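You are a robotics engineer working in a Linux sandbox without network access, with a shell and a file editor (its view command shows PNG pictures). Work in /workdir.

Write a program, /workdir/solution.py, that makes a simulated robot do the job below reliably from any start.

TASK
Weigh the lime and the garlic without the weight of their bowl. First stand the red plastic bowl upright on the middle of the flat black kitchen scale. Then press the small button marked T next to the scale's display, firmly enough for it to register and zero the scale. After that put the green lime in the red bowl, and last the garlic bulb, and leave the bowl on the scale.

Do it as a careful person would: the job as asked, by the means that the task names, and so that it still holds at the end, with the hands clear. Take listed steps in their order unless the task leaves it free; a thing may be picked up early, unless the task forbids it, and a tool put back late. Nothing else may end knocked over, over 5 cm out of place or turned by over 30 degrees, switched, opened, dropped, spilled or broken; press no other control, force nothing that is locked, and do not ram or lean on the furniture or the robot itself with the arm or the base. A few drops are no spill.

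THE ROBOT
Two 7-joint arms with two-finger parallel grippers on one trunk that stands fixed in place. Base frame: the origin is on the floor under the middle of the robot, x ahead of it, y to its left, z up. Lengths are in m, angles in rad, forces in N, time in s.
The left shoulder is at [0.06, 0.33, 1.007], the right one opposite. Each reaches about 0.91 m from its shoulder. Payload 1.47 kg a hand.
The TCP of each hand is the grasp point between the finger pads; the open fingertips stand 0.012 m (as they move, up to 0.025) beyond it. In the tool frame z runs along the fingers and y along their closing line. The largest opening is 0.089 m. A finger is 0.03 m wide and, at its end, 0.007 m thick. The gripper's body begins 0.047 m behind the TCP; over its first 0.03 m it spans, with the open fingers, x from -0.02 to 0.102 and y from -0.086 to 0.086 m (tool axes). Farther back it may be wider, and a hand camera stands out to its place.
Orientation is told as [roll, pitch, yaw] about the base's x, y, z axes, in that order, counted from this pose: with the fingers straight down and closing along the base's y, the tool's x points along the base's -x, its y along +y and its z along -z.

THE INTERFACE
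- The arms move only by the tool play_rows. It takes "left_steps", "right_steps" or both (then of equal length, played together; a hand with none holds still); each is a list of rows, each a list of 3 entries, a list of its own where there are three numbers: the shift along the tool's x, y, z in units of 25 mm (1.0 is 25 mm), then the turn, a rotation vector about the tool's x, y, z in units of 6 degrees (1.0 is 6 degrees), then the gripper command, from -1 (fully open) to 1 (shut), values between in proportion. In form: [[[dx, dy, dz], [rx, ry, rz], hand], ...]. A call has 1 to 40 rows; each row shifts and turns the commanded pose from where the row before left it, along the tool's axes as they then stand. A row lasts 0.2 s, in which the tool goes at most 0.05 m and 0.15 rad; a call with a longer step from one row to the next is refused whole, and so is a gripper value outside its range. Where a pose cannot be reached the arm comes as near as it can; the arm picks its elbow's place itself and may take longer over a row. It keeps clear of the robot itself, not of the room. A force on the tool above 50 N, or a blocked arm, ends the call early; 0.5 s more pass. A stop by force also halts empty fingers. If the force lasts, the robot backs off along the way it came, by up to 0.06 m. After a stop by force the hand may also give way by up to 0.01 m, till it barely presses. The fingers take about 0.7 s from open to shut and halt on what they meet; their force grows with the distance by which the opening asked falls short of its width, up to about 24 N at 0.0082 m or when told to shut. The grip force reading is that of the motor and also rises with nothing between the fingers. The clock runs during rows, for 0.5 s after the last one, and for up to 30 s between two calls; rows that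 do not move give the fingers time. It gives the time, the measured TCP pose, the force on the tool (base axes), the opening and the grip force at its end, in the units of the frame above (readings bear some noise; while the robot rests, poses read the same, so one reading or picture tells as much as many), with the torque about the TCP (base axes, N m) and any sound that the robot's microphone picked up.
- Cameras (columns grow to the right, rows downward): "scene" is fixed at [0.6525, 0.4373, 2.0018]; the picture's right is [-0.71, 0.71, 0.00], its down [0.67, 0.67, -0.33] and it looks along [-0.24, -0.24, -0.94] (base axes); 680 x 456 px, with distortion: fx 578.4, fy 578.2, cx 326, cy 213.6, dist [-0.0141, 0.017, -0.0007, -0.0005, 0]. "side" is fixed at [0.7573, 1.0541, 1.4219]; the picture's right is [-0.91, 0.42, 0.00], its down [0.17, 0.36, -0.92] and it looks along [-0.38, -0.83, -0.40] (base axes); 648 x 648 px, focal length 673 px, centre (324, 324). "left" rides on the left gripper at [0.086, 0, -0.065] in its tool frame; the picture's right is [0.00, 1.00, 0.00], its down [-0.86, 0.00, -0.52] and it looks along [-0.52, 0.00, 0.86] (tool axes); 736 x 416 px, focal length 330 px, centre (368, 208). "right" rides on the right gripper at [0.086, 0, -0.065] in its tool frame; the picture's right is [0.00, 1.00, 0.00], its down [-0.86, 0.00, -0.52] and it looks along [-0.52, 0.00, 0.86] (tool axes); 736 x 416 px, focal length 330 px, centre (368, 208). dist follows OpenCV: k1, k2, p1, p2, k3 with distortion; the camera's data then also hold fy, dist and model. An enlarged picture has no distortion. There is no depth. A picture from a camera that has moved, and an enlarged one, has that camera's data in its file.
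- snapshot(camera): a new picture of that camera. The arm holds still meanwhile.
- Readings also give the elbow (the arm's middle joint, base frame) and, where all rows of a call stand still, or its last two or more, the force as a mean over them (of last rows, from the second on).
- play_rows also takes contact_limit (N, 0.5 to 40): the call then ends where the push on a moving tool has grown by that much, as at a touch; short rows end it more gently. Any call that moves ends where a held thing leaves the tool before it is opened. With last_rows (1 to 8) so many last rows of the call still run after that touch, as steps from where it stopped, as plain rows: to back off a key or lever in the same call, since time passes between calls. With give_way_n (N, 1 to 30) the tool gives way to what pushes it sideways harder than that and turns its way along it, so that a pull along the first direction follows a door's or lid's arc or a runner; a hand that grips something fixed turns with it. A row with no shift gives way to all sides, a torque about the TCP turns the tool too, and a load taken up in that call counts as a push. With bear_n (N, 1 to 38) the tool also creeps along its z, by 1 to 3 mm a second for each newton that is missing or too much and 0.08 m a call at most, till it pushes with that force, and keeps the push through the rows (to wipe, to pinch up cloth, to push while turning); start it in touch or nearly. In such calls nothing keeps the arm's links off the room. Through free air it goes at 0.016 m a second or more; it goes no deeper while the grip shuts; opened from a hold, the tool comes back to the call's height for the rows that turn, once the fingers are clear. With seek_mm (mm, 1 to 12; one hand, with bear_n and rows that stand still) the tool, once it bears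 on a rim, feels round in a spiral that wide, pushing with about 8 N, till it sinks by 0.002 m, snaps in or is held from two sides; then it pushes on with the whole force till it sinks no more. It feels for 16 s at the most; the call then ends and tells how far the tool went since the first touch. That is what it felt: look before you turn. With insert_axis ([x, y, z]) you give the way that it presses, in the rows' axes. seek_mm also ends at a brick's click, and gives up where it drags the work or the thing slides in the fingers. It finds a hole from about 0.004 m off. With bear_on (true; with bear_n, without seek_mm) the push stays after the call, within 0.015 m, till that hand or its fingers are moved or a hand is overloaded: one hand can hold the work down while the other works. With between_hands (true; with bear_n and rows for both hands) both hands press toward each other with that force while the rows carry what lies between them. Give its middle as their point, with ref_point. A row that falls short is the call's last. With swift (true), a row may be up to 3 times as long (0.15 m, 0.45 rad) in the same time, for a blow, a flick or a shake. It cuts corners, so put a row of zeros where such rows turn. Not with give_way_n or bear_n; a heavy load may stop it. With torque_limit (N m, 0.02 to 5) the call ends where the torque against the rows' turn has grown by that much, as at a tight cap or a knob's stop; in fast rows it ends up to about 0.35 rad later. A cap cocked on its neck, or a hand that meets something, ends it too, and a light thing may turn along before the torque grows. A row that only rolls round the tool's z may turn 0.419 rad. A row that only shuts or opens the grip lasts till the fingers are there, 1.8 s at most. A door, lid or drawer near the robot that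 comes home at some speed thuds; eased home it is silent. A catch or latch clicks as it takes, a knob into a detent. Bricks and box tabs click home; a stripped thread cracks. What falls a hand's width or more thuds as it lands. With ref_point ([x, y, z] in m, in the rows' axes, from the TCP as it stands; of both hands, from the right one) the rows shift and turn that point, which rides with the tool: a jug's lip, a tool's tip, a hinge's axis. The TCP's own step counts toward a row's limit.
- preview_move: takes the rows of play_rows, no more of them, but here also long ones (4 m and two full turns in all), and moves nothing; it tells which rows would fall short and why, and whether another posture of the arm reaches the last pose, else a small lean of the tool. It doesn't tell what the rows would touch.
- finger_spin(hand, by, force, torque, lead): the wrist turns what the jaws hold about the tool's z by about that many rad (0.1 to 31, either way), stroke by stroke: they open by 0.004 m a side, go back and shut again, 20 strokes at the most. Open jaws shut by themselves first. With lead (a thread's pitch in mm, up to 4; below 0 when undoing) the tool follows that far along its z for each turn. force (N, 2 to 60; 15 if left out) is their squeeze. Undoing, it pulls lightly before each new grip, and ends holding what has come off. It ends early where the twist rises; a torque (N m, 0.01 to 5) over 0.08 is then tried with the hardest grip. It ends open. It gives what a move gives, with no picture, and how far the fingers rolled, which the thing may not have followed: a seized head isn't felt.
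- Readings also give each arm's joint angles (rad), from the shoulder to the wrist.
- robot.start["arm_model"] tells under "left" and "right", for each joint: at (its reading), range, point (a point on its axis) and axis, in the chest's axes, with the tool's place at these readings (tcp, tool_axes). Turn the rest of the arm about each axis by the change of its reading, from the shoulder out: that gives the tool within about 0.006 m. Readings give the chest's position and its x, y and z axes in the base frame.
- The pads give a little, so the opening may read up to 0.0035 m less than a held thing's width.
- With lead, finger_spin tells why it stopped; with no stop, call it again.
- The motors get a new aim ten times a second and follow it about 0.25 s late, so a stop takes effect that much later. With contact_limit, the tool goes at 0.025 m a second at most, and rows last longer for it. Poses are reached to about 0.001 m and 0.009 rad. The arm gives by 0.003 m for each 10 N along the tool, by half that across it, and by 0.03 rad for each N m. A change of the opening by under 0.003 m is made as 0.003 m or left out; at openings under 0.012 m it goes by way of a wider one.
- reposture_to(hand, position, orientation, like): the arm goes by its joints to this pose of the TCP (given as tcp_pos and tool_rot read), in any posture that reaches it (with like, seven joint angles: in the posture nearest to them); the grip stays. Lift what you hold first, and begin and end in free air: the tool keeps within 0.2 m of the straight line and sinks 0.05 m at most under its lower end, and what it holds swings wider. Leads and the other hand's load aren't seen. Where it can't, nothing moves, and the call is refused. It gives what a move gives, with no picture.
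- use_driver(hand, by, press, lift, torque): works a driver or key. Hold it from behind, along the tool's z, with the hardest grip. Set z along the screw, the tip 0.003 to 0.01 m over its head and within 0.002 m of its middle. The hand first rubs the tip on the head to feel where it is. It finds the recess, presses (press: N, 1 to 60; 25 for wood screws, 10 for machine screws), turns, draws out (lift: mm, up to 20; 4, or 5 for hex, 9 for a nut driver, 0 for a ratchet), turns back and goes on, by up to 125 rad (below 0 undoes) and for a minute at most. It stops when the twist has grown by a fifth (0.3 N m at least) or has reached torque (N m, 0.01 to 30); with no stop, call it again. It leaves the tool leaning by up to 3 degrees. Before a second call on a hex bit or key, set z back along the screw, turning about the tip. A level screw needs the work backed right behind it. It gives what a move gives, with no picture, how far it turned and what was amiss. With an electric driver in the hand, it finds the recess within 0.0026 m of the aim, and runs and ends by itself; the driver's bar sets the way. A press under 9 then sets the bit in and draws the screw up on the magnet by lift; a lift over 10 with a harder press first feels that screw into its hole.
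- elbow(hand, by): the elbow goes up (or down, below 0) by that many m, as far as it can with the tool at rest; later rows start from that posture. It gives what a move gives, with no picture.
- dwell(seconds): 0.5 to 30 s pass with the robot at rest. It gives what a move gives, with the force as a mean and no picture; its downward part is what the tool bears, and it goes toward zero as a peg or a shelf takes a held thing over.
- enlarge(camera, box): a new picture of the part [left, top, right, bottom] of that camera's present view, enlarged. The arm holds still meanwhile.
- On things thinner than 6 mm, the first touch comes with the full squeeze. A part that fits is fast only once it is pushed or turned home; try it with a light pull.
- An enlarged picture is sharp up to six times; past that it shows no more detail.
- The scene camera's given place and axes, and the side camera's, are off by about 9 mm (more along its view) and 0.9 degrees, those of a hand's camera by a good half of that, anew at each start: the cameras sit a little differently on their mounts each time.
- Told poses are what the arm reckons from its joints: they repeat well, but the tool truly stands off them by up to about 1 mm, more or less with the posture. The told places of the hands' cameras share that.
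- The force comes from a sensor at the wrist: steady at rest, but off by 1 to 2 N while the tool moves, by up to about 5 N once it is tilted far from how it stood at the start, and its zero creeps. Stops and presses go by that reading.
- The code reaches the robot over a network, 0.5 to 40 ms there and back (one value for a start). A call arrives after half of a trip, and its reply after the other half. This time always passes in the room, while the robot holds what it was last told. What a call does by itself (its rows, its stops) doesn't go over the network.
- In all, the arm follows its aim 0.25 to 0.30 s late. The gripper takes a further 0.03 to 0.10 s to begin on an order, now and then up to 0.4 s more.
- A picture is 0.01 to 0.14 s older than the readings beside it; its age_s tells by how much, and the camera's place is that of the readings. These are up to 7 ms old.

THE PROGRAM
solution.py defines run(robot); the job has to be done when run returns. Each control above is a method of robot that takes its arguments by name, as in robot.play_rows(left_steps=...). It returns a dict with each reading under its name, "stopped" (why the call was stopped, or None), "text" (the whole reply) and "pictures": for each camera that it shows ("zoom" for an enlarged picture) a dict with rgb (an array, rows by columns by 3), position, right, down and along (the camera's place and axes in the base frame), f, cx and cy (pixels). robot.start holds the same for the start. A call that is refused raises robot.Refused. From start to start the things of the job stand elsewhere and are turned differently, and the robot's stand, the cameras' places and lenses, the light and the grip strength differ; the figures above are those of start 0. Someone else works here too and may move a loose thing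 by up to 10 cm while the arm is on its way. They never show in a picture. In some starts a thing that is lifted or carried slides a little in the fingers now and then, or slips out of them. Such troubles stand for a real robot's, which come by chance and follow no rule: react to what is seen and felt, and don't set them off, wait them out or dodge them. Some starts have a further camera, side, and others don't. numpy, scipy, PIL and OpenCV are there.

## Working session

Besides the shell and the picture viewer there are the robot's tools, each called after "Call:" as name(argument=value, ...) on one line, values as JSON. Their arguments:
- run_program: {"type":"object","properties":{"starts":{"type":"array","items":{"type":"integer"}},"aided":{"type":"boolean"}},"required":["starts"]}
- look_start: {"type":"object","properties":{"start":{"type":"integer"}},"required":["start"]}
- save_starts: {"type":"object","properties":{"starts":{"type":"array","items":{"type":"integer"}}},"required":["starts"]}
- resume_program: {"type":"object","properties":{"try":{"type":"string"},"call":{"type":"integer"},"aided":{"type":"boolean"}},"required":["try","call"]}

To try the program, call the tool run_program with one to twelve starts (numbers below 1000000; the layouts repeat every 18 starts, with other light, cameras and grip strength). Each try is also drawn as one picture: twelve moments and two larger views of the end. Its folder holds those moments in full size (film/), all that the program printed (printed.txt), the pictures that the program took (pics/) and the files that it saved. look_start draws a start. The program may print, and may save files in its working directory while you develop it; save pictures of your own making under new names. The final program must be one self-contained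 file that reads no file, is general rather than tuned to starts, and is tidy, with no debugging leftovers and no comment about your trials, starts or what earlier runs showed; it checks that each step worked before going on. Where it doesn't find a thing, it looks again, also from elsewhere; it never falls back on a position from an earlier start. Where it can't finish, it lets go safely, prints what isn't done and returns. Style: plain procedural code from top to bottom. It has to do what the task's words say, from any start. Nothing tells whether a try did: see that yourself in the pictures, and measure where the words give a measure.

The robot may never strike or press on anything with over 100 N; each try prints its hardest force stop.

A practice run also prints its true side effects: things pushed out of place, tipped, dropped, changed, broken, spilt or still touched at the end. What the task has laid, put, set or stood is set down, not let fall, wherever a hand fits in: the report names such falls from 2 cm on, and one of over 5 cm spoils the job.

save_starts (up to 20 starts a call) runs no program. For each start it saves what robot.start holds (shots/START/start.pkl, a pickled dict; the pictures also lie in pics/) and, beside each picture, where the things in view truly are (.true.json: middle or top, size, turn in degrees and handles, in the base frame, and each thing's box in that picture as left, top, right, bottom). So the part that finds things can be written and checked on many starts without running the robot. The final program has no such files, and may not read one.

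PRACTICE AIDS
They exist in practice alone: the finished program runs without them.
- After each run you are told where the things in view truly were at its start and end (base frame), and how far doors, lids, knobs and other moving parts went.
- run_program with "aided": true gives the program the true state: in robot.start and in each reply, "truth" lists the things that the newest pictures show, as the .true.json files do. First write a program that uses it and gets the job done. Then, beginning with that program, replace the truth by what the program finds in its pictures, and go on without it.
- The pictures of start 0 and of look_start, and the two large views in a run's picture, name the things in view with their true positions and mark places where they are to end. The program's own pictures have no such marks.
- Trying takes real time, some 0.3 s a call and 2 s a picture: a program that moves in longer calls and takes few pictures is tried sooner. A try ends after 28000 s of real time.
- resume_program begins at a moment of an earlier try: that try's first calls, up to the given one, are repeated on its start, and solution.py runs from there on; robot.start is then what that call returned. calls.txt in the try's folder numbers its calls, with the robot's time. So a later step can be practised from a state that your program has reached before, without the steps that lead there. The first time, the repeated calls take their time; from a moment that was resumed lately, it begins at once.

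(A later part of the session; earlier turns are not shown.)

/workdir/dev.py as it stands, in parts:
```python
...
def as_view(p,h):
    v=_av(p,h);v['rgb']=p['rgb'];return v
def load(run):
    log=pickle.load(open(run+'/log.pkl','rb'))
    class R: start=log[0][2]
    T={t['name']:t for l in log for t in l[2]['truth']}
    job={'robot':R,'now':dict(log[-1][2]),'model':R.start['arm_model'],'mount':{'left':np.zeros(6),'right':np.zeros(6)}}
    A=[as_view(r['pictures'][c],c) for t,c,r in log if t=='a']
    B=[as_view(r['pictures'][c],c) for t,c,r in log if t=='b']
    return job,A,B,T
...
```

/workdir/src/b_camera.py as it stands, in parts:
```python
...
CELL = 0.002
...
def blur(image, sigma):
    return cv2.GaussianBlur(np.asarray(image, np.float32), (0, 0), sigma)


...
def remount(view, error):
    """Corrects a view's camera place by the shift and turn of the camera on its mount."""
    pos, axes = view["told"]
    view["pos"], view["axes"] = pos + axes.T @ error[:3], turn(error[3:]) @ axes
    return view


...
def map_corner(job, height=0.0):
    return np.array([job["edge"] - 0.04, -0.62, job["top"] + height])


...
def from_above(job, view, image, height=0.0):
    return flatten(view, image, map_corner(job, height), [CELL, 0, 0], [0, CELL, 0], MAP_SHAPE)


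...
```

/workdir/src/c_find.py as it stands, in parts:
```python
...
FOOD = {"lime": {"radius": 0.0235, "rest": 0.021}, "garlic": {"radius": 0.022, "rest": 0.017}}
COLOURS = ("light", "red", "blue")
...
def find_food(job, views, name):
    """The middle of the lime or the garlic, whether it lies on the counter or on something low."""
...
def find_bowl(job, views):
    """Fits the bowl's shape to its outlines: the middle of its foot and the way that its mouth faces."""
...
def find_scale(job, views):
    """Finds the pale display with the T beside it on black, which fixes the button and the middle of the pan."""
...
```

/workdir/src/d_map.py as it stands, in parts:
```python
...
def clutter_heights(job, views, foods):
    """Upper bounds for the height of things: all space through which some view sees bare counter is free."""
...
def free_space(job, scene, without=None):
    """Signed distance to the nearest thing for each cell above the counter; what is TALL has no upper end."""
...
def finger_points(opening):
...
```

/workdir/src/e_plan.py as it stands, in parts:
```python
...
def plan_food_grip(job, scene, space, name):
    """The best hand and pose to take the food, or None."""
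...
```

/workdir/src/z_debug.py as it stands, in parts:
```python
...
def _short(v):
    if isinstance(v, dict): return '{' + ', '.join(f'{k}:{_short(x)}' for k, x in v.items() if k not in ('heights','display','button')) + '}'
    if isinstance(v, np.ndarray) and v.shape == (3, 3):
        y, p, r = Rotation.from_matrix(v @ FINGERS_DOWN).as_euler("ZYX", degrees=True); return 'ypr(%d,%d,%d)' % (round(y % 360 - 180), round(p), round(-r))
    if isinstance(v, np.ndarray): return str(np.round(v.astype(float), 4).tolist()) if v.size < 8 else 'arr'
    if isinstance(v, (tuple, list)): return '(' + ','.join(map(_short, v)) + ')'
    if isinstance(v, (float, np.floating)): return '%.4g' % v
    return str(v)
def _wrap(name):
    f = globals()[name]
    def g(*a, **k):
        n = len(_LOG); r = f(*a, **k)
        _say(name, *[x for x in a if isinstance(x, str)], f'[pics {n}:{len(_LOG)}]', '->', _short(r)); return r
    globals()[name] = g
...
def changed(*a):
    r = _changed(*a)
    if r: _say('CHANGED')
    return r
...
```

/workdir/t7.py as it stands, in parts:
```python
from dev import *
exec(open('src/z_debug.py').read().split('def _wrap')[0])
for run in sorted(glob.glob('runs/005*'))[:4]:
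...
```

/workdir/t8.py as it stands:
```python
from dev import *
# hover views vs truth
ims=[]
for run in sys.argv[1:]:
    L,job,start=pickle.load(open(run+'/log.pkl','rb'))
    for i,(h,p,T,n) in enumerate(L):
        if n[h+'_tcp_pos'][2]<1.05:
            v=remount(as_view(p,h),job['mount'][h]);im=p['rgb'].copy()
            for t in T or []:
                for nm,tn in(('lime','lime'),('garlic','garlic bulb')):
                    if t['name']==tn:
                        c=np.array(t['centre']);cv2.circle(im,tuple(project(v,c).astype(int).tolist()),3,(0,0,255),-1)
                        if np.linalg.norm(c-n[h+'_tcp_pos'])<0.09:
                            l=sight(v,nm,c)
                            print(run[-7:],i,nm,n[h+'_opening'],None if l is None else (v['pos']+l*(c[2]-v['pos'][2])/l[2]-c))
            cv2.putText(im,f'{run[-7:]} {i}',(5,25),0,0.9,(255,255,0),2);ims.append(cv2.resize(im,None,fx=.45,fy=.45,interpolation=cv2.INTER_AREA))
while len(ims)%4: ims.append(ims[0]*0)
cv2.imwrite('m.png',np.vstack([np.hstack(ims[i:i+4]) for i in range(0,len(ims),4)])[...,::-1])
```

Call:
run_program(starts=[0,3,4,5,6,7,10,13], aided=true)

```text
start 0: the program ran to its end; ended at 362 s after 271 calls; force stops 0; side effects: tongs tipped; tongs on the floor; tongs was pushed out of place; picture: runs/007_start0/film.png
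truly, at the start (base frame, m): plastic bowl middle [0.6, 0.43, 0.93], turned 90.0 degrees; kitchen scale pan top [0.648, -0.18, 0.918], turned -90.0 degrees; kitchen scale tare button middle [0.544, -0.235, 0.919], slid to -0.0 (shut 0.0, open 0.002); lime middle [0.607, 0.112, 0.921], turned -25.0 degrees; garlic bulb middle [0.623, 0.007, 0.918], turned -40.0 degrees; tongs middle [0.54, 0.066, 0.915], turned 90.0 degrees; rice measuring cup middle [0.58, 0.58, 0.933], turned 90.0 degrees; bread slice middle [0.581, 0.717, 0.917]; kitchen scale middle [0.63, -0.18, 0.909], turned -90.0 degrees; bread board middle [0.58, 0.775, 0.905], turned 92.0 degrees; mixer beater middle [0.74, 0.13, 1.17], turned to -0.0 degrees (shut 0.0, open 360.0); bread slice middle [0.581, 0.832, 0.917]
truly, at the end (base frame, m): plastic bowl middle [0.648, -0.181, 0.948], turned 48.0 degrees; kitchen scale pan top [0.648, -0.18, 0.918], turned -90.0 degrees; kitchen scale tare button middle [0.544, -0.235, 0.919], slid to -0.0 (shut 0.0, open 0.002); lime middle [0.656, -0.214, 0.947], turned -159.0 degrees; garlic bulb middle [0.634, -0.171, 0.943], turned -86.0 degrees; empty drink can middle [0.34, -0.65, 1.101], turned -180.0 degrees; cream jug middle [0.58, 0.28, 0.945], turned 90.0 degrees; empty drink can middle [0.255, -0.65, 1.101], turned -140.0 degrees; clay filter tap middle [0.715, -0.49, 1.088], turned to 0.0 degrees (shut 0.0, open 60.0); rice measuring cup middle [0.58, 0.58, 0.933], turned 90.0 degrees; empty drink can middle [0.17, -0.65, 1.101], turned -100.0 degrees; plastic beaker middle [0.69, -0.49, 0.958], turned 90.0 degrees; rice cooker heat dial middle [0.713, 0.45, 0.952], turned to 210.0 degrees (shut 210.0, open 0.0); kitchen scale middle [0.63, -0.18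, 0.909], turned -90.0 degrees; mixer beater middle [0.74, 0.13, 1.17], turned to -0.0 degrees (shut 0.0, open 360.0); bread slice middle [0.581, 0.717, 0.917]
truly, parts that move: kitchen scale tare button slides from 0 (shut) to 2 (open) mm: -0 at the start, -0 to 2 on the way, -0 at the end; mixer beater turns from 0 (shut) to 360 (open) degrees: -0 at the start, -0 to -0 on the way, -0 at the end; clay filter tap turns from 0 (shut) to 60 (open) degrees: 0 at the start, 0 to 0 on the way, 0 at the end; rice cooker heat dial turns from 210 (shut) to 0 (open) degrees: 210 at the start, 210 to 210 on the way, 210 at the end; mixer head turns from 0 (shut) to 55 (open) degrees: 55 at the start, 55 to 55 on the way, 55 at the end; torch switch turns from -10 (shut) to 10 (open) degrees: -10 at the start, -10 to -10 on the way, -10 at the end; toaster browning dial turns from 0 (shut) to 250 (open) degrees: 100 at the start, 100 to 100 on the way, 100 at the end; toaster lever slides from 0 (shut) to 76 (open) mm: -0 at the start, -0 to -0 on the way, -0 at the end
The lime and the garlic are in the bowl on the zeroed scale.

start 3: the program ran to its end; ended at 212 s after 168 calls; force stops 0; side effects: none; picture: runs/007_start3/film.png
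truly, at the start (base frame, m): plastic bowl middle [0.6, 0.33, 0.93], turned 90.0 degrees; kitchen scale pan top [0.648, -0.28, 0.918], turned -90.0 degrees; kitchen scale tare button middle [0.544, -0.335, 0.919], slid to -0.0 (shut 0.0, open 0.002); lime middle [0.643, -0.124, 0.921], turned -48.0 degrees; garlic bulb middle [0.611, -0.031, 0.918], turned -84.0 degrees; cream jug middle [0.58, 0.18, 0.945], turned 90.0 degrees; tongs middle [0.54, -0.034, 0.915], turned 90.0 degrees; mixer beater middle [0.74, 0.03, 1.17], turned to -0.0 degrees (shut 0.0, open 360.0); kitchen scale middle [0.63, -0.28, 0.909], turned -90.0 degrees
truly, at the end (base frame, m): plastic bowl middle [0.643, -0.277, 0.948], turned 43.0 degrees; kitchen scale pan top [0.648, -0.28, 0.918], turned -90.0 degrees; kitchen scale tare button middle [0.544, -0.335, 0.919], slid to -0.0 (shut 0.0, open 0.002); lime middle [0.659, -0.257, 0.946], turned -90.0 degrees; garlic bulb middle [0.642, -0.303, 0.943], turned -165.0 degrees; rice measuring cup middle [0.58, 0.48, 0.933], turned 90.0 degrees; kitchen scale middle [0.63, -0.28, 0.909], turned -90.0 degrees; cream jug middle [0.58, 0.18, 0.945], turned 90.0 degrees; bread slice middle [0.581, 0.617, 0.917]; rice cooker heat dial middle [0.713, 0.35, 0.952], turned to 210.0 degrees (shut 210.0, open 0.0); clay filter tap middle [0.715, -0.59, 1.088], turned to 0.0 degrees (shut 0.0, open 60.0); empty drink can middle [0.34, -0.75, 1.101], turned -180.0 degrees; plastic beaker middle [0.69, -0.59, 0.958], turned 90.0 degrees; empty drink can middle [0.255, -0.75, 1.101], turned -140.0 degrees; bread board middle [0.58, 0.675, 0.905], turned 92.0 degrees; toaster browning dial middle [0.692, 0.61, 0.938], turned to 100.0 degrees (shut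 0.0, open 250.0)
truly, parts that move: kitchen scale tare button slides from 0 (shut) to 2 (open) mm: -0 at the start, -0 to 2 on the way, -0 at the end; mixer beater turns from 0 (shut) to 360 (open) degrees: -0 at the start, -0 to -0 on the way, -0 at the end; rice cooker heat dial turns from 210 (shut) to 0 (open) degrees: 210 at the start, 210 to 210 on the way, 210 at the end; clay filter tap turns from 0 (shut) to 60 (open) degrees: 0 at the start, 0 to 0 on the way, 0 at the end; toaster browning dial turns from 0 (shut) to 250 (open) degrees: 100 at the start, 100 to 100 on the way, 100 at the end; mixer head turns from 0 (shut) to 55 (open) degrees: 55 at the start, 55 to 55 on the way, 55 at the end; torch switch turns from -10 (shut) to 10 (open) degrees: -10 at the start, -10 to -10 on the way, -10 at the end; toaster cancel button slides from 0 (shut) to 2 (open) mm: -0 at the start, -0 to -0 on the way, -0 at the end
The lime and the garlic are in the bowl on the zeroed scale.

start 4: the program ran to its end; ended at 208 s after 168 calls; force stops 0; side effects: none; picture: runs/007_start4/film.png
truly, at the start (base frame, m): plastic bowl middle [0.55, 0.33, 0.93], turned 90.0 degrees; kitchen scale pan top [0.598, -0.28, 0.918], turned -90.0 degrees; kitchen scale tare button middle [0.494, -0.335, 0.919], slid to -0.0 (shut 0.0, open 0.002); lime middle [0.576, -0.06, 0.921], turned 116.0 degrees; garlic bulb middle [0.648, -0.151, 0.918], turned -32.0 degrees; cream jug middle [0.53, 0.18, 0.945], turned 90.0 degrees; mixer beater middle [0.69, 0.03, 1.17], turned to -0.0 degrees (shut 0.0, open 360.0); tongs middle [0.49, -0.034, 0.915], turned 90.0 degrees; mixing bowl middle [0.72, 0.03, 0.978], turned 90.0 degrees; rice cooker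 heat dial middle [0.663, 0.35, 0.952], turned to 210.0 degrees (shut 210.0, open 0.0)
truly, at the end (base frame, m): plastic bowl middle [0.598, -0.284, 0.948], turned 42.0 degrees; kitchen scale pan top [0.598, -0.28, 0.918], turned -90.0 degrees; kitchen scale tare button middle [0.494, -0.335, 0.919], slid to -0.0 (shut 0.0, open 0.002); lime middle [0.609, -0.262, 0.946], turned 168.0 degrees; garlic bulb middle [0.597, -0.309, 0.943], turned -66.0 degrees; rice measuring cup middle [0.53, 0.48, 0.933], turned 90.0 degrees; kitchen scale middle [0.58, -0.28, 0.909], turned -90.0 degrees; cream jug middle [0.53, 0.18, 0.945], turned 90.0 degrees; rice cooker heat dial middle [0.663, 0.35, 0.952], turned to 210.0 degrees (shut 210.0, open 0.0); bread slice middle [0.531, 0.617, 0.917]; clay filter tap middle [0.665, -0.59, 1.088], turned to 0.0 degrees (shut 0.0, open 60.0); empty drink can middle [0.29, -0.75, 1.101], turned -180.0 degrees; plastic beaker middle [0.64, -0.59, 0.958], turned 90.0 degrees; bread board middle [0.53, 0.675, 0.905], turned 92.0 degrees; toaster browning dial middle [0.641, 0.61, 0.938], turned to 100.0 degrees (shut 0.0, open 250.0); empty drink can middle [0.205, -0.75, 1.101], turned -140.0 degrees
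truly, parts that move: kitchen scale tare button slides from 0 (shut) to 2 (open) mm: -0 at the start, -0 to 2 on the way, -0 at the end; mixer beater turns from 0 (shut) to 360 (open) degrees: -0 at the start, -0 to -0 on the way, -0 at the end; rice cooker heat dial turns from 210 (shut) to 0 (open) degrees: 210 at the start, 210 to 210 on the way, 210 at the end; clay filter tap turns from 0 (shut) to 60 (open) degrees: 0 at the start, 0 to 0 on the way, 0 at the end; toaster browning dial turns from 0 (shut) to 250 (open) degrees: 100 at the start, 100 to 100 on the way, 100 at the end; mixer head turns from 0 (shut) to 55 (open) degrees: 55 at the start, 55 to 55 on the way, 55 at the end; torch switch turns from -10 (shut) to 10 (open) degrees: -10 at the start, -10 to -10 on the way, -10 at the end; toaster cancel button slides from 0 (shut) to 2 (open) mm: -0 at the start, -0 to -0 on the way, -0 at the end
The lime and the garlic are in the bowl on the zeroed scale.

start 5: the program ran to its end; ended at 201 s after 150 calls; force stops 0; side effects: none; picture: runs/007_start5/film.png
truly, at the start (base frame, m): plastic bowl middle [0.572, 0.437, 0.93], turned 100.0 degrees; kitchen scale pan top [0.648, -0.18, 0.918], turned -90.0 degrees; kitchen scale tare button middle [0.544, -0.235, 0.919], slid to -0.0 (shut 0.0, open 0.002); lime middle [0.628, 0.153, 0.921], turned 85.0 degrees; garlic bulb middle [0.674, -0.061, 0.918], turned -88.0 degrees; tongs middle [0.54, 0.066, 0.915], turned 90.0 degrees; cream jug middle [0.58, 0.28, 0.945], turned 90.0 degrees; kitchen scale middle [0.63, -0.18, 0.909], turned -90.0 degrees; mixer beater middle [0.74, 0.13, 1.17], turned to -0.0 degrees (shut 0.0, open 360.0)
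truly, at the end (base frame, m): plastic bowl middle [0.648, -0.179, 0.948], turned 46.0 degrees; kitchen scale pan top [0.648, -0.18, 0.918], turned -90.0 degrees; kitchen scale tare button middle [0.544, -0.235, 0.919], slid to -0.0 (shut 0.0, open 0.002); lime middle [0.633, -0.151, 0.947], turned 28.0 degrees; garlic bulb middle [0.651, -0.202, 0.943], turned -75.0 degrees; empty drink can middle [0.34, -0.65, 1.101], turned -180.0 degrees; cream jug middle [0.58, 0.28, 0.945], turned 90.0 degrees; empty drink can middle [0.255, -0.65, 1.101], turned -140.0 degrees; clay filter tap middle [0.715, -0.49, 1.088], turned to 0.0 degrees (shut 0.0, open 60.0); rice measuring cup middle [0.58, 0.58, 0.933], turned 90.0 degrees; plastic beaker middle [0.69, -0.49, 0.958], turned 90.0 degrees; rice cooker heat dial middle [0.713, 0.45, 0.952], turned to 210.0 degrees (shut 210.0, open 0.0); empty drink can middle [0.17, -0.65, 1.101], turned -100.0 degrees; kitchen scale middle [0.63, -0.18, 0.909], turned -90.0 degrees; mixer beater middle [0.74, 0.13, 1.17], turned to -0.0 degrees (shut 0.0, open 360.0); rice cooker lid middle [0.843, 0.45, 1.115], turned -90.0 degrees
truly, parts that move: kitchen scale tare button slides from 0 (shut) to 2 (open) mm: -0 at the start, -0 to 2 on the way, -0 at the end; mixer beater turns from 0 (shut) to 360 (open) degrees: -0 at the start, -0 to -0 on the way, -0 at the end; clay filter tap turns from 0 (shut) to 60 (open) degrees: 0 at the start, 0 to 0 on the way, 0 at the end; rice cooker heat dial turns from 210 (shut) to 0 (open) degrees: 210 at the start, 210 to 210 on the way, 210 at the end; mixer head turns from 0 (shut) to 55 (open) degrees: 55 at the start, 55 to 55 on the way, 55 at the end; torch switch turns from -10 (shut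) to 10 (open) degrees: -10 at the start, -10 to -10 on the way, -10 at the end; toaster browning dial turns from 0 (shut) to 250 (open) degrees: 100 at the start, 100 to 100 on the way, 100 at the end; counter top drawer slides from 0 (shut) to 360 (open) mm: 0 at the start, 0 to 0 on the way, 0 at the end
The lime and the garlic are in the bowl on the zeroed scale.

start 6: the program ran to its end; ended at 203 s after 150 calls; force stops 0; side effects: none; picture: runs/007_start6/film.png
truly, at the start (base frame, m): plastic bowl middle [0.566, 0.384, 0.93], turned 168.0 degrees; kitchen scale pan top [0.648, -0.23, 0.918], turned -90.0 degrees; kitchen scale tare button middle [0.544, -0.285, 0.919], slid to -0.0 (shut 0.0, open 0.002); lime middle [0.677, 0.222, 0.921], turned 100.0 degrees; garlic bulb middle [0.683, -0.06, 0.918], turned -7.0 degrees; cream jug middle [0.58, 0.23, 0.945], turned 90.0 degrees; mixer beater middle [0.74, 0.08, 1.17], turned to -0.0 degrees (shut 0.0, open 360.0); tongs middle [0.54, 0.016, 0.915], turned 90.0 degrees
truly, at the end (base frame, m): plastic bowl middle [0.645, -0.231, 0.948], turned 119.0 degrees; kitchen scale pan top [0.648, -0.23, 0.918], turned -90.0 degrees; kitchen scale tare button middle [0.544, -0.285, 0.919], slid to -0.0 (shut 0.0, open 0.002); lime middle [0.644, -0.215, 0.946], turned -72.0 degrees; garlic bulb middle [0.64, -0.259, 0.945], turned -22.0 degrees; rice measuring cup middle [0.58, 0.53, 0.933], turned 90.0 degrees; cream jug middle [0.58, 0.23, 0.945], turned 90.0 degrees; empty drink can middle [0.34, -0.7, 1.101], turned -180.0 degrees; clay filter tap middle [0.715, -0.54, 1.088], turned to 0.0 degrees (shut 0.0, open 60.0); empty drink can middle [0.255, -0.7, 1.101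], turned -140.0 degrees; kitchen scale middle [0.63, -0.23, 0.909], turned -90.0 degrees; rice cooker heat dial middle [0.713, 0.4, 0.952], turned to 210.0 degrees (shut 210.0, open 0.0); plastic beaker middle [0.69, -0.54, 0.958], turned 90.0 degrees; bread slice middle [0.581, 0.667, 0.917]; rice cooker lid middle [0.843, 0.4, 1.115], turned -90.0 degrees
truly, parts that move: kitchen scale tare button slides from 0 (shut) to 2 (open) mm: -0 at the start, -0 to 2 on the way, -0 at the end; mixer beater turns from 0 (shut) to 360 (open) degrees: -0 at the start, -0 to -0 on the way, -0 at the end; rice cooker heat dial turns from 210 (shut) to 0 (open) degrees: 210 at the start, 210 to 210 on the way, 210 at the end; clay filter tap turns from 0 (shut) to 60 (open) degrees: 0 at the start, 0 to 0 on the way, 0 at the end; mixer head turns from 0 (shut) to 55 (open) degrees: 55 at the start, 55 to 55 on the way, 55 at the end; torch switch turns from -10 (shut) to 10 (open) degrees: -10 at the start, -10 to -10 on the way, -10 at the end; toaster browning dial turns from 0 (shut) to 250 (open) degrees: 100 at the start, 100 to 100 on the way, 100 at the end; toaster lever slides from 0 (shut) to 76 (open) mm: -0 at the start, -0 to -0 on the way, -0 at the end
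The lime and the garlic are in the bowl on the zeroed scale.

start 7: the program ran to its end; ended at 216 s after 168 calls; force stops 0; side effects: none; picture: runs/007_start7/film.png
truly, at the start (base frame, m): plastic bowl middle [0.55, 0.43, 0.93], turned 90.0 degrees; kitchen scale pan top [0.598, -0.18, 0.918], turned -90.0 degrees; kitchen scale tare button middle [0.494, -0.235, 0.919], slid to -0.0 (shut 0.0, open 0.002); lime middle [0.578, 0.153, 0.921], turned 85.0 degrees; garlic bulb middle [0.638, -0.018, 0.918], turned -1.0 degrees; cream jug middle [0.53, 0.28, 0.945], turned 90.0 degrees; tongs middle [0.49, 0.066, 0.915], turned 90.0 degrees; mixer beater middle [0.69, 0.13, 1.17], turned to -0.0 degrees (shut 0.0, open 360.0); mixing bowl middle [0.72, 0.13, 0.978], turned 90.0 degrees
truly, at the end (base frame, m): plastic bowl middle [0.598, -0.18, 0.948], turned 32.0 degrees; kitchen scale pan top [0.598, -0.18, 0.918], turned -90.0 degrees; kitchen scale tare button middle [0.494, -0.235, 0.919], slid to -0.0 (shut 0.0, open 0.002); lime middle [0.61, -0.152, 0.946], turned -4.0 degrees; garlic bulb middle [0.586, -0.199, 0.943], turned -40.0 degrees; empty drink can middle [0.29, -0.65, 1.101], turned -180.0 degrees; cream jug middle [0.53, 0.28, 0.945], turned 90.0 degrees; clay filter tap middle [0.665, -0.49, 1.088], turned to 0.0 degrees (shut 0.0, open 60.0); rice measuring cup middle [0.53, 0.58, 0.933], turned 90.0 degrees; plastic beaker middle [0.64, -0.49, 0.958], turned 90.0 degrees; rice cooker heat dial middle [0.663, 0.45, 0.952], turned to 210.0 degrees (shut 210.0, open 0.0); kitchen scale middle [0.58, -0.18, 0.909], turned -90.0 degrees; mixer beater middle [0.69, 0.13, 1.17], turned to -0.0 degrees (shut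 0.0, open 360.0); rice cooker lid middle [0.793, 0.45, 1.115], turned -90.0 degrees; bread slice middle [0.531, 0.717, 0.917]; tongs middle [0.49, 0.066, 0.915], turned 90.0 degrees
truly, parts that move: kitchen scale tare button slides from 0 (shut) to 2 (open) mm: -0 at the start, -0 to 2 on the way, -0 at the end; mixer beater turns from 0 (shut) to 360 (open) degrees: -0 at the start, -0 to -0 on the way, -0 at the end; clay filter tap turns from 0 (shut) to 60 (open) degrees: 0 at the start, 0 to 0 on the way, 0 at the end; rice cooker heat dial turns from 210 (shut) to 0 (open) degrees: 210 at the start, 210 to 210 on the way, 210 at the end; mixer head turns from 0 (shut) to 55 (open) degrees: 55 at the start, 55 to 55 on the way, 55 at the end; torch switch turns from -10 (shut) to 10 (open) degrees: -10 at the start, -10 to -10 on the way, -10 at the end; toaster browning dial turns from 0 (shut) to 250 (open) degrees: 100 at the start, 100 to 100 on the way, 100 at the end; toaster lever slides from 0 (shut) to 76 (open) mm: -0 at the start, -0 to -0 on the way, -0 at the end
The lime and the garlic are in the bowl on the zeroed scale.

start 10: the program ran to its end; ended at 191 s after 150 calls; force stops 0; side effects: none; picture: runs/007_start10/film.png
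truly, at the start (base frame, m): plastic bowl middle [0.609, 0.331, 0.93], turned 8.0 degrees; kitchen scale pan top [0.698, -0.28, 0.918], turned -90.0 degrees; kitchen scale tare button middle [0.594, -0.335, 0.919], slid to -0.0 (shut 0.0, open 0.002); lime middle [0.678, 0.052, 0.921], turned 85.0 degrees; garlic bulb middle [0.731, -0.151, 0.918], turned -176.0 degrees; cream jug middle [0.63, 0.18, 0.945], turned 90.0 degrees; tongs middle [0.59, -0.034, 0.915], turned 90.0 degrees; mixer beater middle [0.79, 0.03, 1.17], turned to -0.0 degrees (shut 0.0, open 360.0)
truly, at the end (base frame, m): plastic bowl middle [0.699, -0.282, 0.948], turned -37.0 degrees; kitchen scale pan top [0.698, -0.28, 0.918], turned -90.0 degrees; kitchen scale tare button middle [0.594, -0.335, 0.919], slid to -0.0 (shut 0.0, open 0.002); lime middle [0.688, -0.263, 0.948], turned 13.0 degrees; garlic bulb middle [0.704, -0.305, 0.943], turned 172.0 degrees; rice measuring cup middle [0.63, 0.48, 0.933], turned 90.0 degrees; kitchen scale middle [0.68, -0.28, 0.909], turned -90.0 degrees; cream jug middle [0.63, 0.18, 0.945], turned 90.0 degrees; bread slice middle [0.631, 0.617, 0.917]; rice cooker heat dial middle [0.763, 0.35, 0.952], turned to 210.0 degrees (shut 210.0, open 0.0); clay filter tap middle [0.765, -0.59, 1.088], turned to 0.0 degrees (shut 0.0, open 60.0); empty drink can middle [0.39, -0.75, 1.101], turned -180.0 degrees; plastic beaker middle [0.74, -0.59, 0.958], turned 90.0 degrees; empty drink can middle [0.305, -0.75, 1.101], turned -140.0 degrees; bread board middle [0.63, 0.675, 0.905], turned 92.0 degrees; toaster browning dial middle [0.742, 0.61, 0.938], turned to 100.0 degrees (shut 0.0, open 250.0)
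truly, parts that move: kitchen scale tare button slides from 0 (shut) to 2 (open) mm: -0 at the start, -0 to 2 on the way, -0 at the end; mixer beater turns from 0 (shut) to 360 (open) degrees: -0 at the start, -0 to -0 on the way, -0 at the end; rice cooker heat dial turns from 210 (shut) to 0 (open) degrees: 210 at the start, 210 to 210 on the way, 210 at the end; clay filter tap turns from 0 (shut) to 60 (open) degrees: 0 at the start, 0 to 0 on the way, 0 at the end; toaster browning dial turns from 0 (shut) to 250 (open) degrees: 100 at the start, 100 to 100 on the way, 100 at the end; mixer head turns from 0 (shut) to 55 (open) degrees: 55 at the start, 55 to 55 on the way, 55 at the end; torch switch turns from -10 (shut) to 10 (open) degrees: -10 at the start, -10 to -10 on the way, -10 at the end; toaster cancel button slides from 0 (shut) to 2 (open) mm: -0 at the start, -0 to -0 on the way, -0 at the end
The lime and the garlic are in the bowl on the zeroed scale.

start 13: the program ran to its end; ended at 192 s after 150 calls; force stops 0; side effects: none; picture: runs/007_start13/film.png
truly, at the start (base frame, m): plastic bowl middle [0.6, 0.38, 0.93], turned 90.0 degrees; kitchen scale pan top [0.648, -0.23, 0.918], turned -90.0 degrees; kitchen scale tare button middle [0.544, -0.285, 0.919], slid to -0.0 (shut 0.0, open 0.002); lime middle [0.615, 0.125, 0.921], turned 3.0 degrees; garlic bulb middle [0.62, -0.032, 0.918], turned 24.0 degrees; tongs middle [0.54, 0.016, 0.915], turned 90.0 degrees; cream jug middle [0.58, 0.23, 0.945], turned 90.0 degrees; kitchen scale middle [0.63, -0.23, 0.909], turned -90.0 degrees; mixer beater middle [0.74, 0.08, 1.17], turned to -0.0 degrees (shut 0.0, open 360.0)
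truly, at the end (base frame, m): plastic bowl middle [0.643, -0.228, 0.948], turned 43.0 degrees; kitchen scale pan top [0.648, -0.23, 0.918], turned -90.0 degrees; kitchen scale tare button middle [0.544, -0.285, 0.919], slid to -0.0 (shut 0.0, open 0.002); lime middle [0.658, -0.224, 0.946], turned -11.0 degrees; garlic bulb middle [0.617, -0.229, 0.943], turned 50.0 degrees; rice measuring cup middle [0.58, 0.53, 0.933], turned 90.0 degrees; cream jug middle [0.58, 0.23, 0.945], turned 90.0 degrees; empty drink can middle [0.34, -0.7, 1.101], turned -180.0 degrees; clay filter tap middle [0.715, -0.54, 1.088], turned to 0.0 degrees (shut 0.0, open 60.0); kitchen scale middle [0.63, -0.23, 0.909], turned -90.0 degrees; rice cooker heat dial middle [0.713, 0.4, 0.952], turned to 210.0 degrees (shut 210.0, open 0.0); empty drink can middle [0.255, -0.7, 1.101], turned -140.0 degrees; plastic beaker middle [0.69, -0.54, 0.958], turned 90.0 degrees; bread slice middle [0.581, 0.667, 0.917]; empty drink can middle [0.17, -0.7, 1.101], turned -100.0 degrees; rice cooker lid middle [0.843, 0.4, 1.115], turned -90.0 degrees
truly, parts that move: kitchen scale tare button slides from 0 (shut) to 2 (open) mm: -0 at the start, -0 to 2 on the way, -0 at the end; mixer beater turns from 0 (shut) to 360 (open) degrees: -0 at the start, -0 to -0 on the way, -0 at the end; rice cooker heat dial turns from 210 (shut) to 0 (open) degrees: 210 at the start, 210 to 210 on the way, 210 at the end; clay filter tap turns from 0 (shut) to 60 (open) degrees: 0 at the start, 0 to 0 on the way, 0 at the end; mixer head turns from 0 (shut) to 55 (open) degrees: 55 at the start, 55 to 55 on the way, 55 at the end; torch switch turns from -10 (shut) to 10 (open) degrees: -10 at the start, -10 to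 -10 on the way, -10 at the end; toaster browning dial turns from 0 (shut) to 250 (open) degrees: 100 at the start, 100 to 100 on the way, 100 at the end; toaster lever slides from 0 (shut) to 76 (open) mm: -0 at the start, -0 to -0 on the way, -0 at the end
The lime and the garlic are in the bowl on the zeroed scale.
```

```bash
cd /workdir && sed -n '/^press_tare/,$p' runs/007_start0/trace.txt | sed 's/bowl:{.*lime:/lime:/' | cut -c1-210 | head -60; grep -c CHANGED runs/007*/trace.txt
```

```text
press_tare [pics 43:45] -> True
survey [pics 45:57] -> {lime:[0.6061, 0.111, 0.9214], garlic:[0.6201, 0.0095, 0.9174]}
plan_food_grip lime [pics 57:57] -> {score:5.771, hand:right, pos:[0.6031, 0.1039, 0.9306], rot:ypr(68,40,0), above:[0.5884, 0.0683, 0.9765], opening:0.075, relay:False}
   143.8 r 17  [0.5896, 0.068, 0.9754] ypr(67,40,0) j [ 1.1 -0.6 -1.3] e-0.21 F [0.2, 0.0, 1.5] w 0.0753 
food_shift lime [pics 58:58] -> [-0.0004, -0.0009, 0.0]
   146.8 r 2 {'contact_limit': 5} [0.603, 0.1036, 0.9298] ypr(68,40,0) j [ 1.1 -0.6 -1.4] e-0.17 F [0.3, -0.1, 1.7] w 0.0753 
   152.7 r 3  [0.6021, 0.1037, 0.9308] ypr(67,40,0) j [ 1.1 -0.6 -1.4] e-0.17 F [0.4, -0.2, 4.7] w 0.0477 
   154.1 r 4  [0.588, 0.0685, 0.9751] ypr(68,40,-1) j [ 1.1 -0.6 -1.3] e-0.21 F [0.0, -0.4, -0.5] w 0.0477 
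   157.3 r 13  [0.6268, -0.1804, 1.0227] ypr(0,0,0) j [ 1.  -1.1 -0. ] e-0.20 F [0.1, 0.7, -1.8] w 0.0477 
bowl_shift [pics 59:59] -> [-0.0086, -0.059, 0.0]
   160.5 r 13  [0.5895, 0.0674, 0.9768] ypr(67,40,0) j [ 1.1 -0.6 -1.3] e-0.21 F [0.1, -0.5, -0.1] w 0.0477 
   164.8 r 20 {'contact_limit': 3} [0.6035, 0.1043, 0.9316] ypr(67,40,0) j [ 1.1 -0.6 -1.4] e-0.17 F [0.4, -0.4, 1.0] w 0.0477 STOP stopped in row 19 (right hand): touch
lower right [pics 59:59] -> None
   166.1 r 3  [0.6029, 0.1035, 0.932] ypr(67,40,0) j [ 1.1 -0.6 -1.4] e-0.18 F [0.1, -0.4, 1.0] w 0.0591 
   167.8 r 6  [0.5925, 0.0769, 1.0064] ypr(67,40,0) j [ 1.1 -0.6 -1.2] e-0.21 F [0.4, -0.4, 1.2] w 0.0591 
   170.9 r 12  [0.467, -0.2802, 1.1699] ypr(0,0,0) j [ 1.1 -0.8  0.3] e-0.39 F [0.0, -0.8, 0.0] w 0.0591 
   straighten right 170.9 [ 1.1 -0.8] -0.388 -> 172.8 [ 0.1 -0.2  0.   1.6  0.   1.7  0.1] None
carry_food lime [pics 57:59] -> None
survey [pics 59:71] -> {lime:[0.6107, 0.1153, 0.9214], garlic:[0.6199, 0.0092, 0.9174]}
plan_bowl_grip [pics 71:71] -> {score:23.77, hand:right, pos:[0.5604, -0.2512, 0.9751], rot:ypr(-81,1,19), above:[0.5414, -0.2535, 1.0319], opening:0.036, side:1}
   193.8 r 15  [0.541, -0.2534, 1.0321] ypr(-81,1,18) j [-0.4  0.5  1.5] e-0.30 F [-0.3, -0.2, 0.4] w 0.036 
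bowl_shift [pics 72:72] -> [-0.0002, -0.0021, 0.0]
   196.8 r 2 {'contact_limit': 5} [0.5607, -0.2508, 0.9754] ypr(-81,1,19) j [-0.4  0.5  1.5] e-0.31 F [-0.3, 0.4, 0.6] w 0.036 
   198.3 r 3  [0.5607, -0.2507, 0.9753] ypr(-81,1,19) j [-0.4  0.5  1.5] e-0.31 F [-0.3, 0.6, 0.8] w 0.0051 
   199.4 r 2  [0.5599, -0.2514, 0.9951] ypr(-81,1,18) j [-0.4  0.5  1.5] e-0.31 F [-0.5, 0.5, -0.2] w 0.0051 
   200.9 r 5  [0.5691, -0.22, 1.0062] ypr(-61,0,18) j [-0.3  0.5  1.1] e-0.32 F [0.2, 0.3, 0.0] w 0.0051 
   204.0 r 13 {'contact_limit': 3} [0.5822, -0.2181, 0.9751] ypr(-61,0,18) j [-0.3  0.5  1.1] e-0.32 F [-0.7, 0.2, 0.9] w 0.0051 STOP stopped in row 12 (right hand): touch
lower right [pics 73:73] -> None
   205.7 r 3  [0.5814, -0.2186, 0.9751] ypr(-61,0,18) j [-0.3  0.5  1.1] e-0.32 F [-0.3, 0.2, 0.5] w 0.0159 
   207.0 r 3  [0.5814, -0.2186, 0.9751] ypr(-61,0,18) j [-0.3  0.5  1.1] e-0.32 F [0.0, 0.3, 0.3] w 0.03 
   208.2 r 3  [0.5654, -0.2279, 1.0325] ypr(-61,0,18) j [-0.3  0.5  1.1] e-0.31 F [-0.2, -0.3, 0.5] w 0.03 
   210.9 r 11  [0.4678, -0.2808, 1.1702] ypr(0,0,0) j [-0.2  0.3  0.1] e-0.31 F [0.0, 0.0, -0.2] w 0.03 
   straighten right 210.9 [-0.2  0.3] -0.3141 -> 212.1 [ 0.  -0.2  0.1  1.6  0.   1.7  0.1] None
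carry_bowl [pics 71:73] -> None
survey [pics 73:85] -> {lime:[0.611, 0.1146, 0.9214], garlic:[0.6197, 0.0093, 0.9174]}
plan_food_grip lime [pics 85:85] -> {score:4.507, hand:right, pos:[0.6071, 0.1079, 0.9306], rot:ypr(60,40,0), above:[0.5878, 0.0745, 0.9765], opening:0.075, relay:False}
   235.1 r 17  [0.5879, 0.0747, 0.9763] ypr(60,40,0) j [ 1.  -0.5 -1.2] e-0.22 F [-0.3, -0.3, 1.5] w 0.0744 
food_shift lime [pics 86:86] -> [-0.0009, 0.0005, 0.0]
   238.1 r 2 {'contact_limit': 5} [0.607, 0.1077, 0.9316] ypr(60,40,0) j [ 1.  -0.5 -1.2] e-0.18 F [-0.4, -0.5, 1.4] w 0.0744 
   244.1 r 3  [0.6063, 0.1082, 0.932] ypr(60,40,0) j [ 1.  -0.5 -1.2] e-0.18 F [-1.1, 1.2, 4.1] w 0.0483 
   245.4 r 4  [0.5876, 0.0749, 0.9749] ypr(60,40,0) j [ 1.1 -0.5 -1.2] e-0.21 F [0.0, 0.1, -0.9] w 0.0483 
   248.4 r 12  [0.6275, -0.182, 1.0219] ypr(0,0,0) j [ 0.9 -0.9  0. ] e-0.21 F [0.1, -0.3, -1.6] w 0.0483 
bowl_shift [pics 87:87] -> [-0.0078, -0.0619, 0.0]
   250.8 r 21 {'contact_limit': 3} [0.6271, -0.1827, 0.994] ypr(0,0,0) j [ 1. -1. -0.] e-0.21 F [0.0, 0.0, 0.0] w 0.0483 STOP stopped in row 9 (right hand): touch
   251.9 r 3  [0.6274, -0.1829, 0.994] ypr(0,0,0) j [ 1. -1. -0.] e-0.21 F [0.3, -0.5, -0.1] w 0.0483 
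   252.9 r 14 {'contact_limit': 3} [0.6272, -0.1826, 0.9938] ypr(0,0,0) j [ 1. -1. -0.] e-0.21 F [0.2, -0.6, 0.6] w 0.0483 STOP stopped in row 2 (right hand): touch
lower right [pics 87:87] -> None
   254.3 r 3  [0.6273, -0.1827, 0.9938] ypr(0,-1,0) j [ 0.9 -1.  -0. ] e-0.21 F [0.4, -0.4, -0.1] w 0.0603 
   256.0 r 6  [0.6268, -0.1819, 1.0786] ypr(0,0,0) j [ 0.8 -0.9  0. ] e-0.22 F [0.4, -0.1, 0.0] w 0.0603 
   257.8 r 6  [0.4675, -0.28, 1.1706] ypr(0,0,0) j [ 1.2 -0.9  0.3] e-0.40 F [-0.1, -0.2, 0.0] w 0.0603 
   straighten right 257.8 [ 1.2 -0.9] -0.3999 -> 259.9 [ 0.1 -0.2  0.   1.6  0.   1.7  0.1] None
carry_food lime [pics 85:87] -> None
survey [pics 87:99] -> {lime:[0.6153, -0.3139, 0.9281], garlic:[0.6195, 0.0094, 0.9174]}
plan_bowl_grip [pics 99:99] -> {score:23.77, hand:right, pos:[0.5429, -0.3012, 0.9592], rot:ypr(-80,-37,28), above:[0.5212, -0.3378, 1.0015], opening:0.036, side:1}
   281.7 r 21  [0.5209, -0.337, 1.0013] ypr(-80,-37,28) j [-0.1 -0.2  0.8] e-0.34 F [-0.1, -0.2, 1.7] w 0.036 
bowl_shift [pics 100:100] -> [0.0003, -0.0012, 0.0]
   284.7 r 2 {'contact_limit': 5} [0.5426, -0.3008, 0.9593] ypr(-79,-37,28) j [-0.1 -0.1  0.7] e-0.34 F [0.2, -0.4, 1.7] w 0.036 
   286.2 r 3  [0.5426, -0.3012, 0.9594] ypr(-80,-37,28) j [-0.1 -0.1  0.7] e-0.34 F [0.4, -1.5, 2.1] w 0.006 
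   287.1 r 2  [0.5433, -0.3011, 0.979] ypr(-80,-37,28) j [-0.1 -0.1  0.7] e-0.34 F [-0.1, -0.2, 0.4] w 0.006 
   290.7 r 11  [0.5683, -0.2212, 1.006] ypr(-60,0,18) j [0.  0.2 1.1] e-0.32 F [0.1, -0.1, -0.5] w 0.0051 
runs/007_start0/trace.txt:0
runs/007_start10/trace.txt:0
runs/007_start13/trace.txt:0
runs/007_start3/trace.txt:1
runs/007_start4/trace.txt:1
runs/007_start5/trace.txt:0
runs/007_start6/trace.txt:0
runs/007_start7/trace.txt:1
```

```bash
cd /workdir && python3 t8.py runs/007_start0
```

```text
_start0 57 lime 0.0753 [-0.0017 -0.0015  0.    ]
_start0 58 lime 0.0477 [-0.0015 -0.0001  0.    ]
_start0 85 lime 0.0744 [-0.0014 -0.0004  0.    ]
_start0 86 lime 0.0483 [-0.003  -0.0001  0.    ]
_start0 113 garlic 0.072 [-0.0066  0.0039  0.    ]
_start0 114 garlic 0.0459 [0.0015 0.0014 0.    ]
```

View /workdir/m.png

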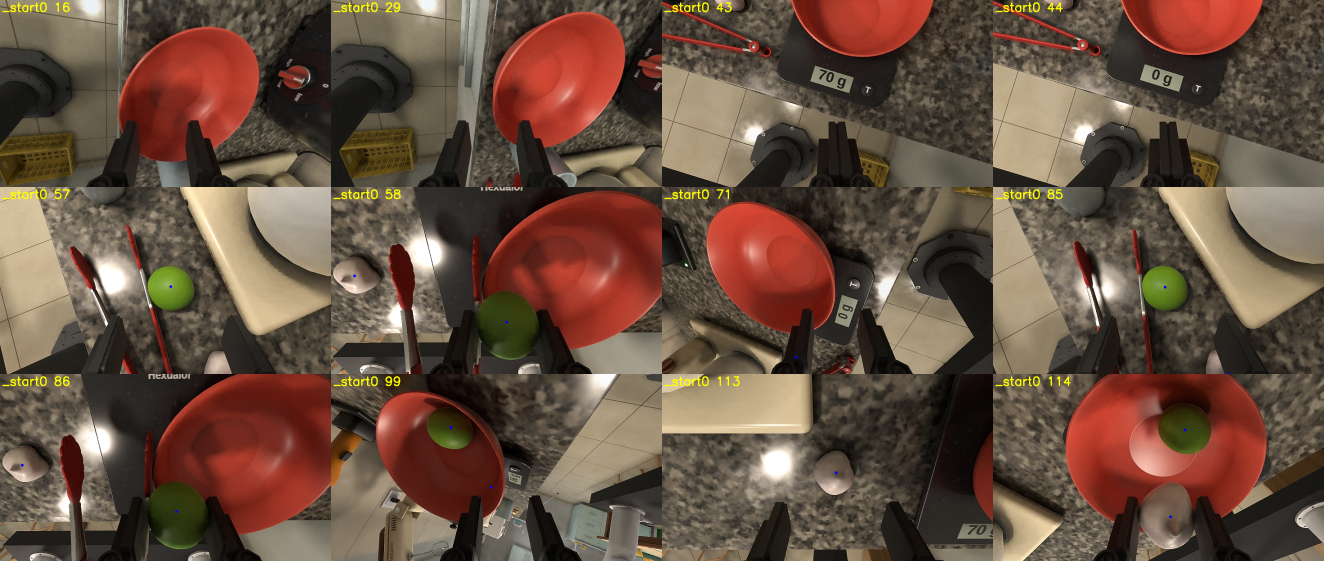

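```bash
cd /workdir && cat > mv.py <<'E'
import pickle,sys,numpy as np
for run in sys.argv[1:]:
    L,job,start=pickle.load(open(run+'/log.pkl','rb'));last={};out=[]
    for i,(h,p,T,n) in enumerate([(0,0,start.get('truth'),start)]+L):
        for t in T or []:
            if 'centre' in t and 'can' not in t['name'] and 'bread' not in t['name']:
                c=np.array(t['centre'])
                if t['name'] in last and 0.004<np.linalg.norm(c-last[t['name']][0])<0.11 and abs(c[2]-last[t['name']][0][2])<0.005: out.append(f"{t['name']} {last[t['name']][1]}-{n['t']}s {(c-last[t['name']][0])[:2].round(3)}")
                last[t['name']]=(c,n['t'])
    print(run,'; '.join(out))
E
python3 mv.py runs/007* runs/006*
cat >> dev.py <<'E'
def scene_of(run,a,b):
    import os
    f='cache/%s_%d'%(run.split('/')[-1],a)
    L,job,start=pickle.load(open(run+'/log.pkl','rb'))
    class R: pass
    R.start=start;job['robot']=R;job['now']=L[b-1][3];job['failed']=[]
    V=[remount(as_view(p,h),job['mount'][h]) for h,p,T,n in L[a:b]]
    T={t['name']:t for l in L[a:b] for t in l[2] or []}
    if not os.path.exists(f):
        scene={"bowl": find_bowl(job,V), "scale": find_scale(job,V)};scene.update({n:find_food(job,V,n) for n in FOOD})
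        for n in FOOD:
            if scene[n][2]<job['top']+FOOD[n]['rest']+.006: scene[n][2]=job['top']+FOOD[n]['rest']
        pickle.dump(scene,open(f,'wb'))
    scene=pickle.load(open(f,'rb'));scene['heights']=clutter_heights(job,V,{n:scene[n] for n in FOOD})
    return job,V,scene,T
def before_plan(run,what):
    import re
    b=int(re.search(what+r' \[pics (\d+)',open(run+'/trace.txt').read()).group(1));return scene_of(run,b-10,b)
E
cat > t9.py <<'E'
from dev import *
exec(open('src/z_debug.py').read().split('def _wrap')[0])
ims=[]
for run in sys.argv[2:]:
    n=sys.argv[1];job,V,scene,T=before_plan(run,'plan_food_grip '+n)
    sp=free_space(job,scene,n);p=plan_food_grip(job,scene,sp,n);print(run[-7:],_short({k:v for k,v in p.items() if k not in('above','pos')}))
    c=((scene[n]-map_corner(job))[:2]/CELL).round().astype(int);W=40;Z=4
    H=scene['heights'][c[0]-W:c[0]+W+1,c[1]-W:c[1]+W+1];S=sp[c[0]-W:c[0]+W+1,c[1]-W:c[1]+W+1,2]
    im=cv2.applyColorMap((np.clip(H/0.13,0,1)**0.7*255).astype(np.uint8),cv2.COLORMAP_TURBO);im[S>0]//=2
    im=cv2.resize(im,None,fx=Z,fy=Z,interpolation=cv2.INTER_NEAREST)
    for q in p['pos']+finger_points(p['opening'])@p['rot'].T:
        if q[2]<job['top']+0.035: u=((q-map_corner(job))[:2]/CELL-c+W+.5)*Z;cv2.circle(im,(int(u[1]),int(u[0])),3,(255,255,255),-1)
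    im=im[::-1,::-1].copy();cv2.putText(im,run[-7:],(5,20),0,.6,(255,255,255),1);ims.append(im)
while len(ims)%4: ims.append(ims[0]*0)
cv2.imwrite('m.png',np.vstack([np.hstack(ims[i:i+4]) for i in range(0,len(ims),4)]))
E
python3 t9.py lime runs/007*
```

```text
runs/007_start0 plastic bowl 25.0-34.1s [-0.037 -0.019]; plastic bowl 143.8-157.3s [-0.01 -0.06]; plastic bowl 235.1-248.4s [-0.005 -0.062]; plastic bowl 248.4-261.7s [-0.023 -0.036]
runs/007_start10 plastic bowl 163.8-177.6s [ 0.002 -0.006]; lime 163.8-177.6s [ 0.002 -0.005]
runs/007_start13 tongs 114.0-124.7s [-0.006 -0.011]
runs/007_start3 
runs/007_start4 plastic bowl 179.7-194.3s [ 0.001 -0.006]; lime 179.7-194.3s [ 0.    -0.006]
runs/007_start5 lime 172.4-187.0s [0.002 0.006]
runs/007_start6 plastic bowl 174.4-188.8s [-0.001 -0.008]
runs/007_start7 
runs/006_start1 
runs/006_start2 
runs/006_start6 
_start0 {score:5.771, hand:right, rot:ypr(68,40,0), opening:0.075, relay:False}
start10 {score:8.329, hand:right, rot:ypr(0,40,0), opening:0.075, relay:False}
start13 {score:7.183, hand:right, rot:ypr(8,30,7), opening:0.075, relay:False}
_start3 {score:12.97, hand:right, rot:ypr(90,0,0), opening:0.075, relay:False}
_start4 {score:11.85, hand:right, rot:ypr(-7,20,0), opening:0.075, relay:False}
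_start5 {score:8.474, hand:right, rot:ypr(172,-16,-7), opening:0.075, relay:False}
_start6 {score:8.698, hand:left, rot:ypr(128,0,0), opening:0.075, relay:False}
_start7 {score:9.574, hand:right, rot:ypr(172,-16,-7), opening:0.075, relay:False}
```

View /workdir/m.png

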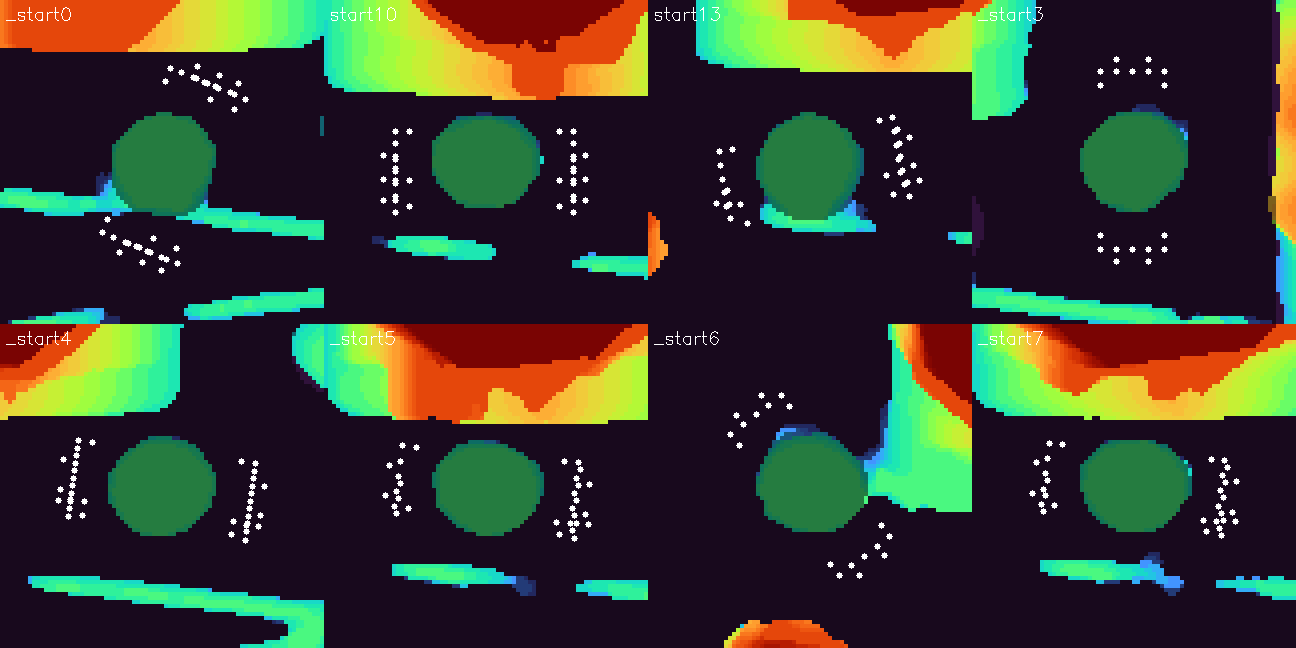

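```bash
cd /workdir && grep -A1 CHANGED runs/007*/trace.txt | cut -c1-70; cat > t10.py <<'E'
from dev import *
import re
ims=[]
for run in sys.argv[1:]:
    L,job,start=pickle.load(open(run+'/log.pkl','rb'))
    a=int(re.search(r'CHANGED\nsurvey \[pics (\d+)',open(run+'/trace.txt').read()).group(1))
    for k in (0,1):
        u,v=[remount(as_view(L[i][1],L[i][0]),job['mount'][L[i][0]]) for i in (a+k,a+10+k)]
        if changed(job,u,v):
            one, two = ([blur(from_above(job, view, view[key], 0.02), 1.5) for key in COLOURS] for view in (u,v))
            light = np.log((one[0] + 0.1) / (two[0] + 0.1))
            d=np.dstack([(np.abs(light) > 0.3),(np.abs(one[1] - two[1]) > 0.25),(np.abs(one[2] - two[2]) > 0.25)]).astype(np.uint8)*255
            print(u['pos']-v['pos'])
            ims.append(cv2.resize(np.hstack([u['rgb'],v['rgb'],cv2.resize(d[::-1,::-1],(1230,416))]),None,fx=.48,fy=.48,interpolation=cv2.INTER_AREA))
cv2.imwrite('m.png',np.vstack(ims)[...,::-1])
E
python3 t10.py runs/007_start{3,4,7}
```

```text
runs/007_start3/trace.txt:CHANGED
runs/007_start3/trace.txt-survey [pics 18:42] -> {bowl:{foot:[0.6465, 
--
runs/007_start4/trace.txt:CHANGED
runs/007_start4/trace.txt-survey [pics 18:42] -> {bowl:{foot:[0.5977, 
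--
runs/007_start7/trace.txt:CHANGED
runs/007_start7/trace.txt-survey [pics 18:42] -> {bowl:{foot:[0.5956, 
[0.0004 0.0001 0.0114]
[-0.0002 -0.0001 -0.0111]
[-0.0001  0.0007 -0.0057]
```

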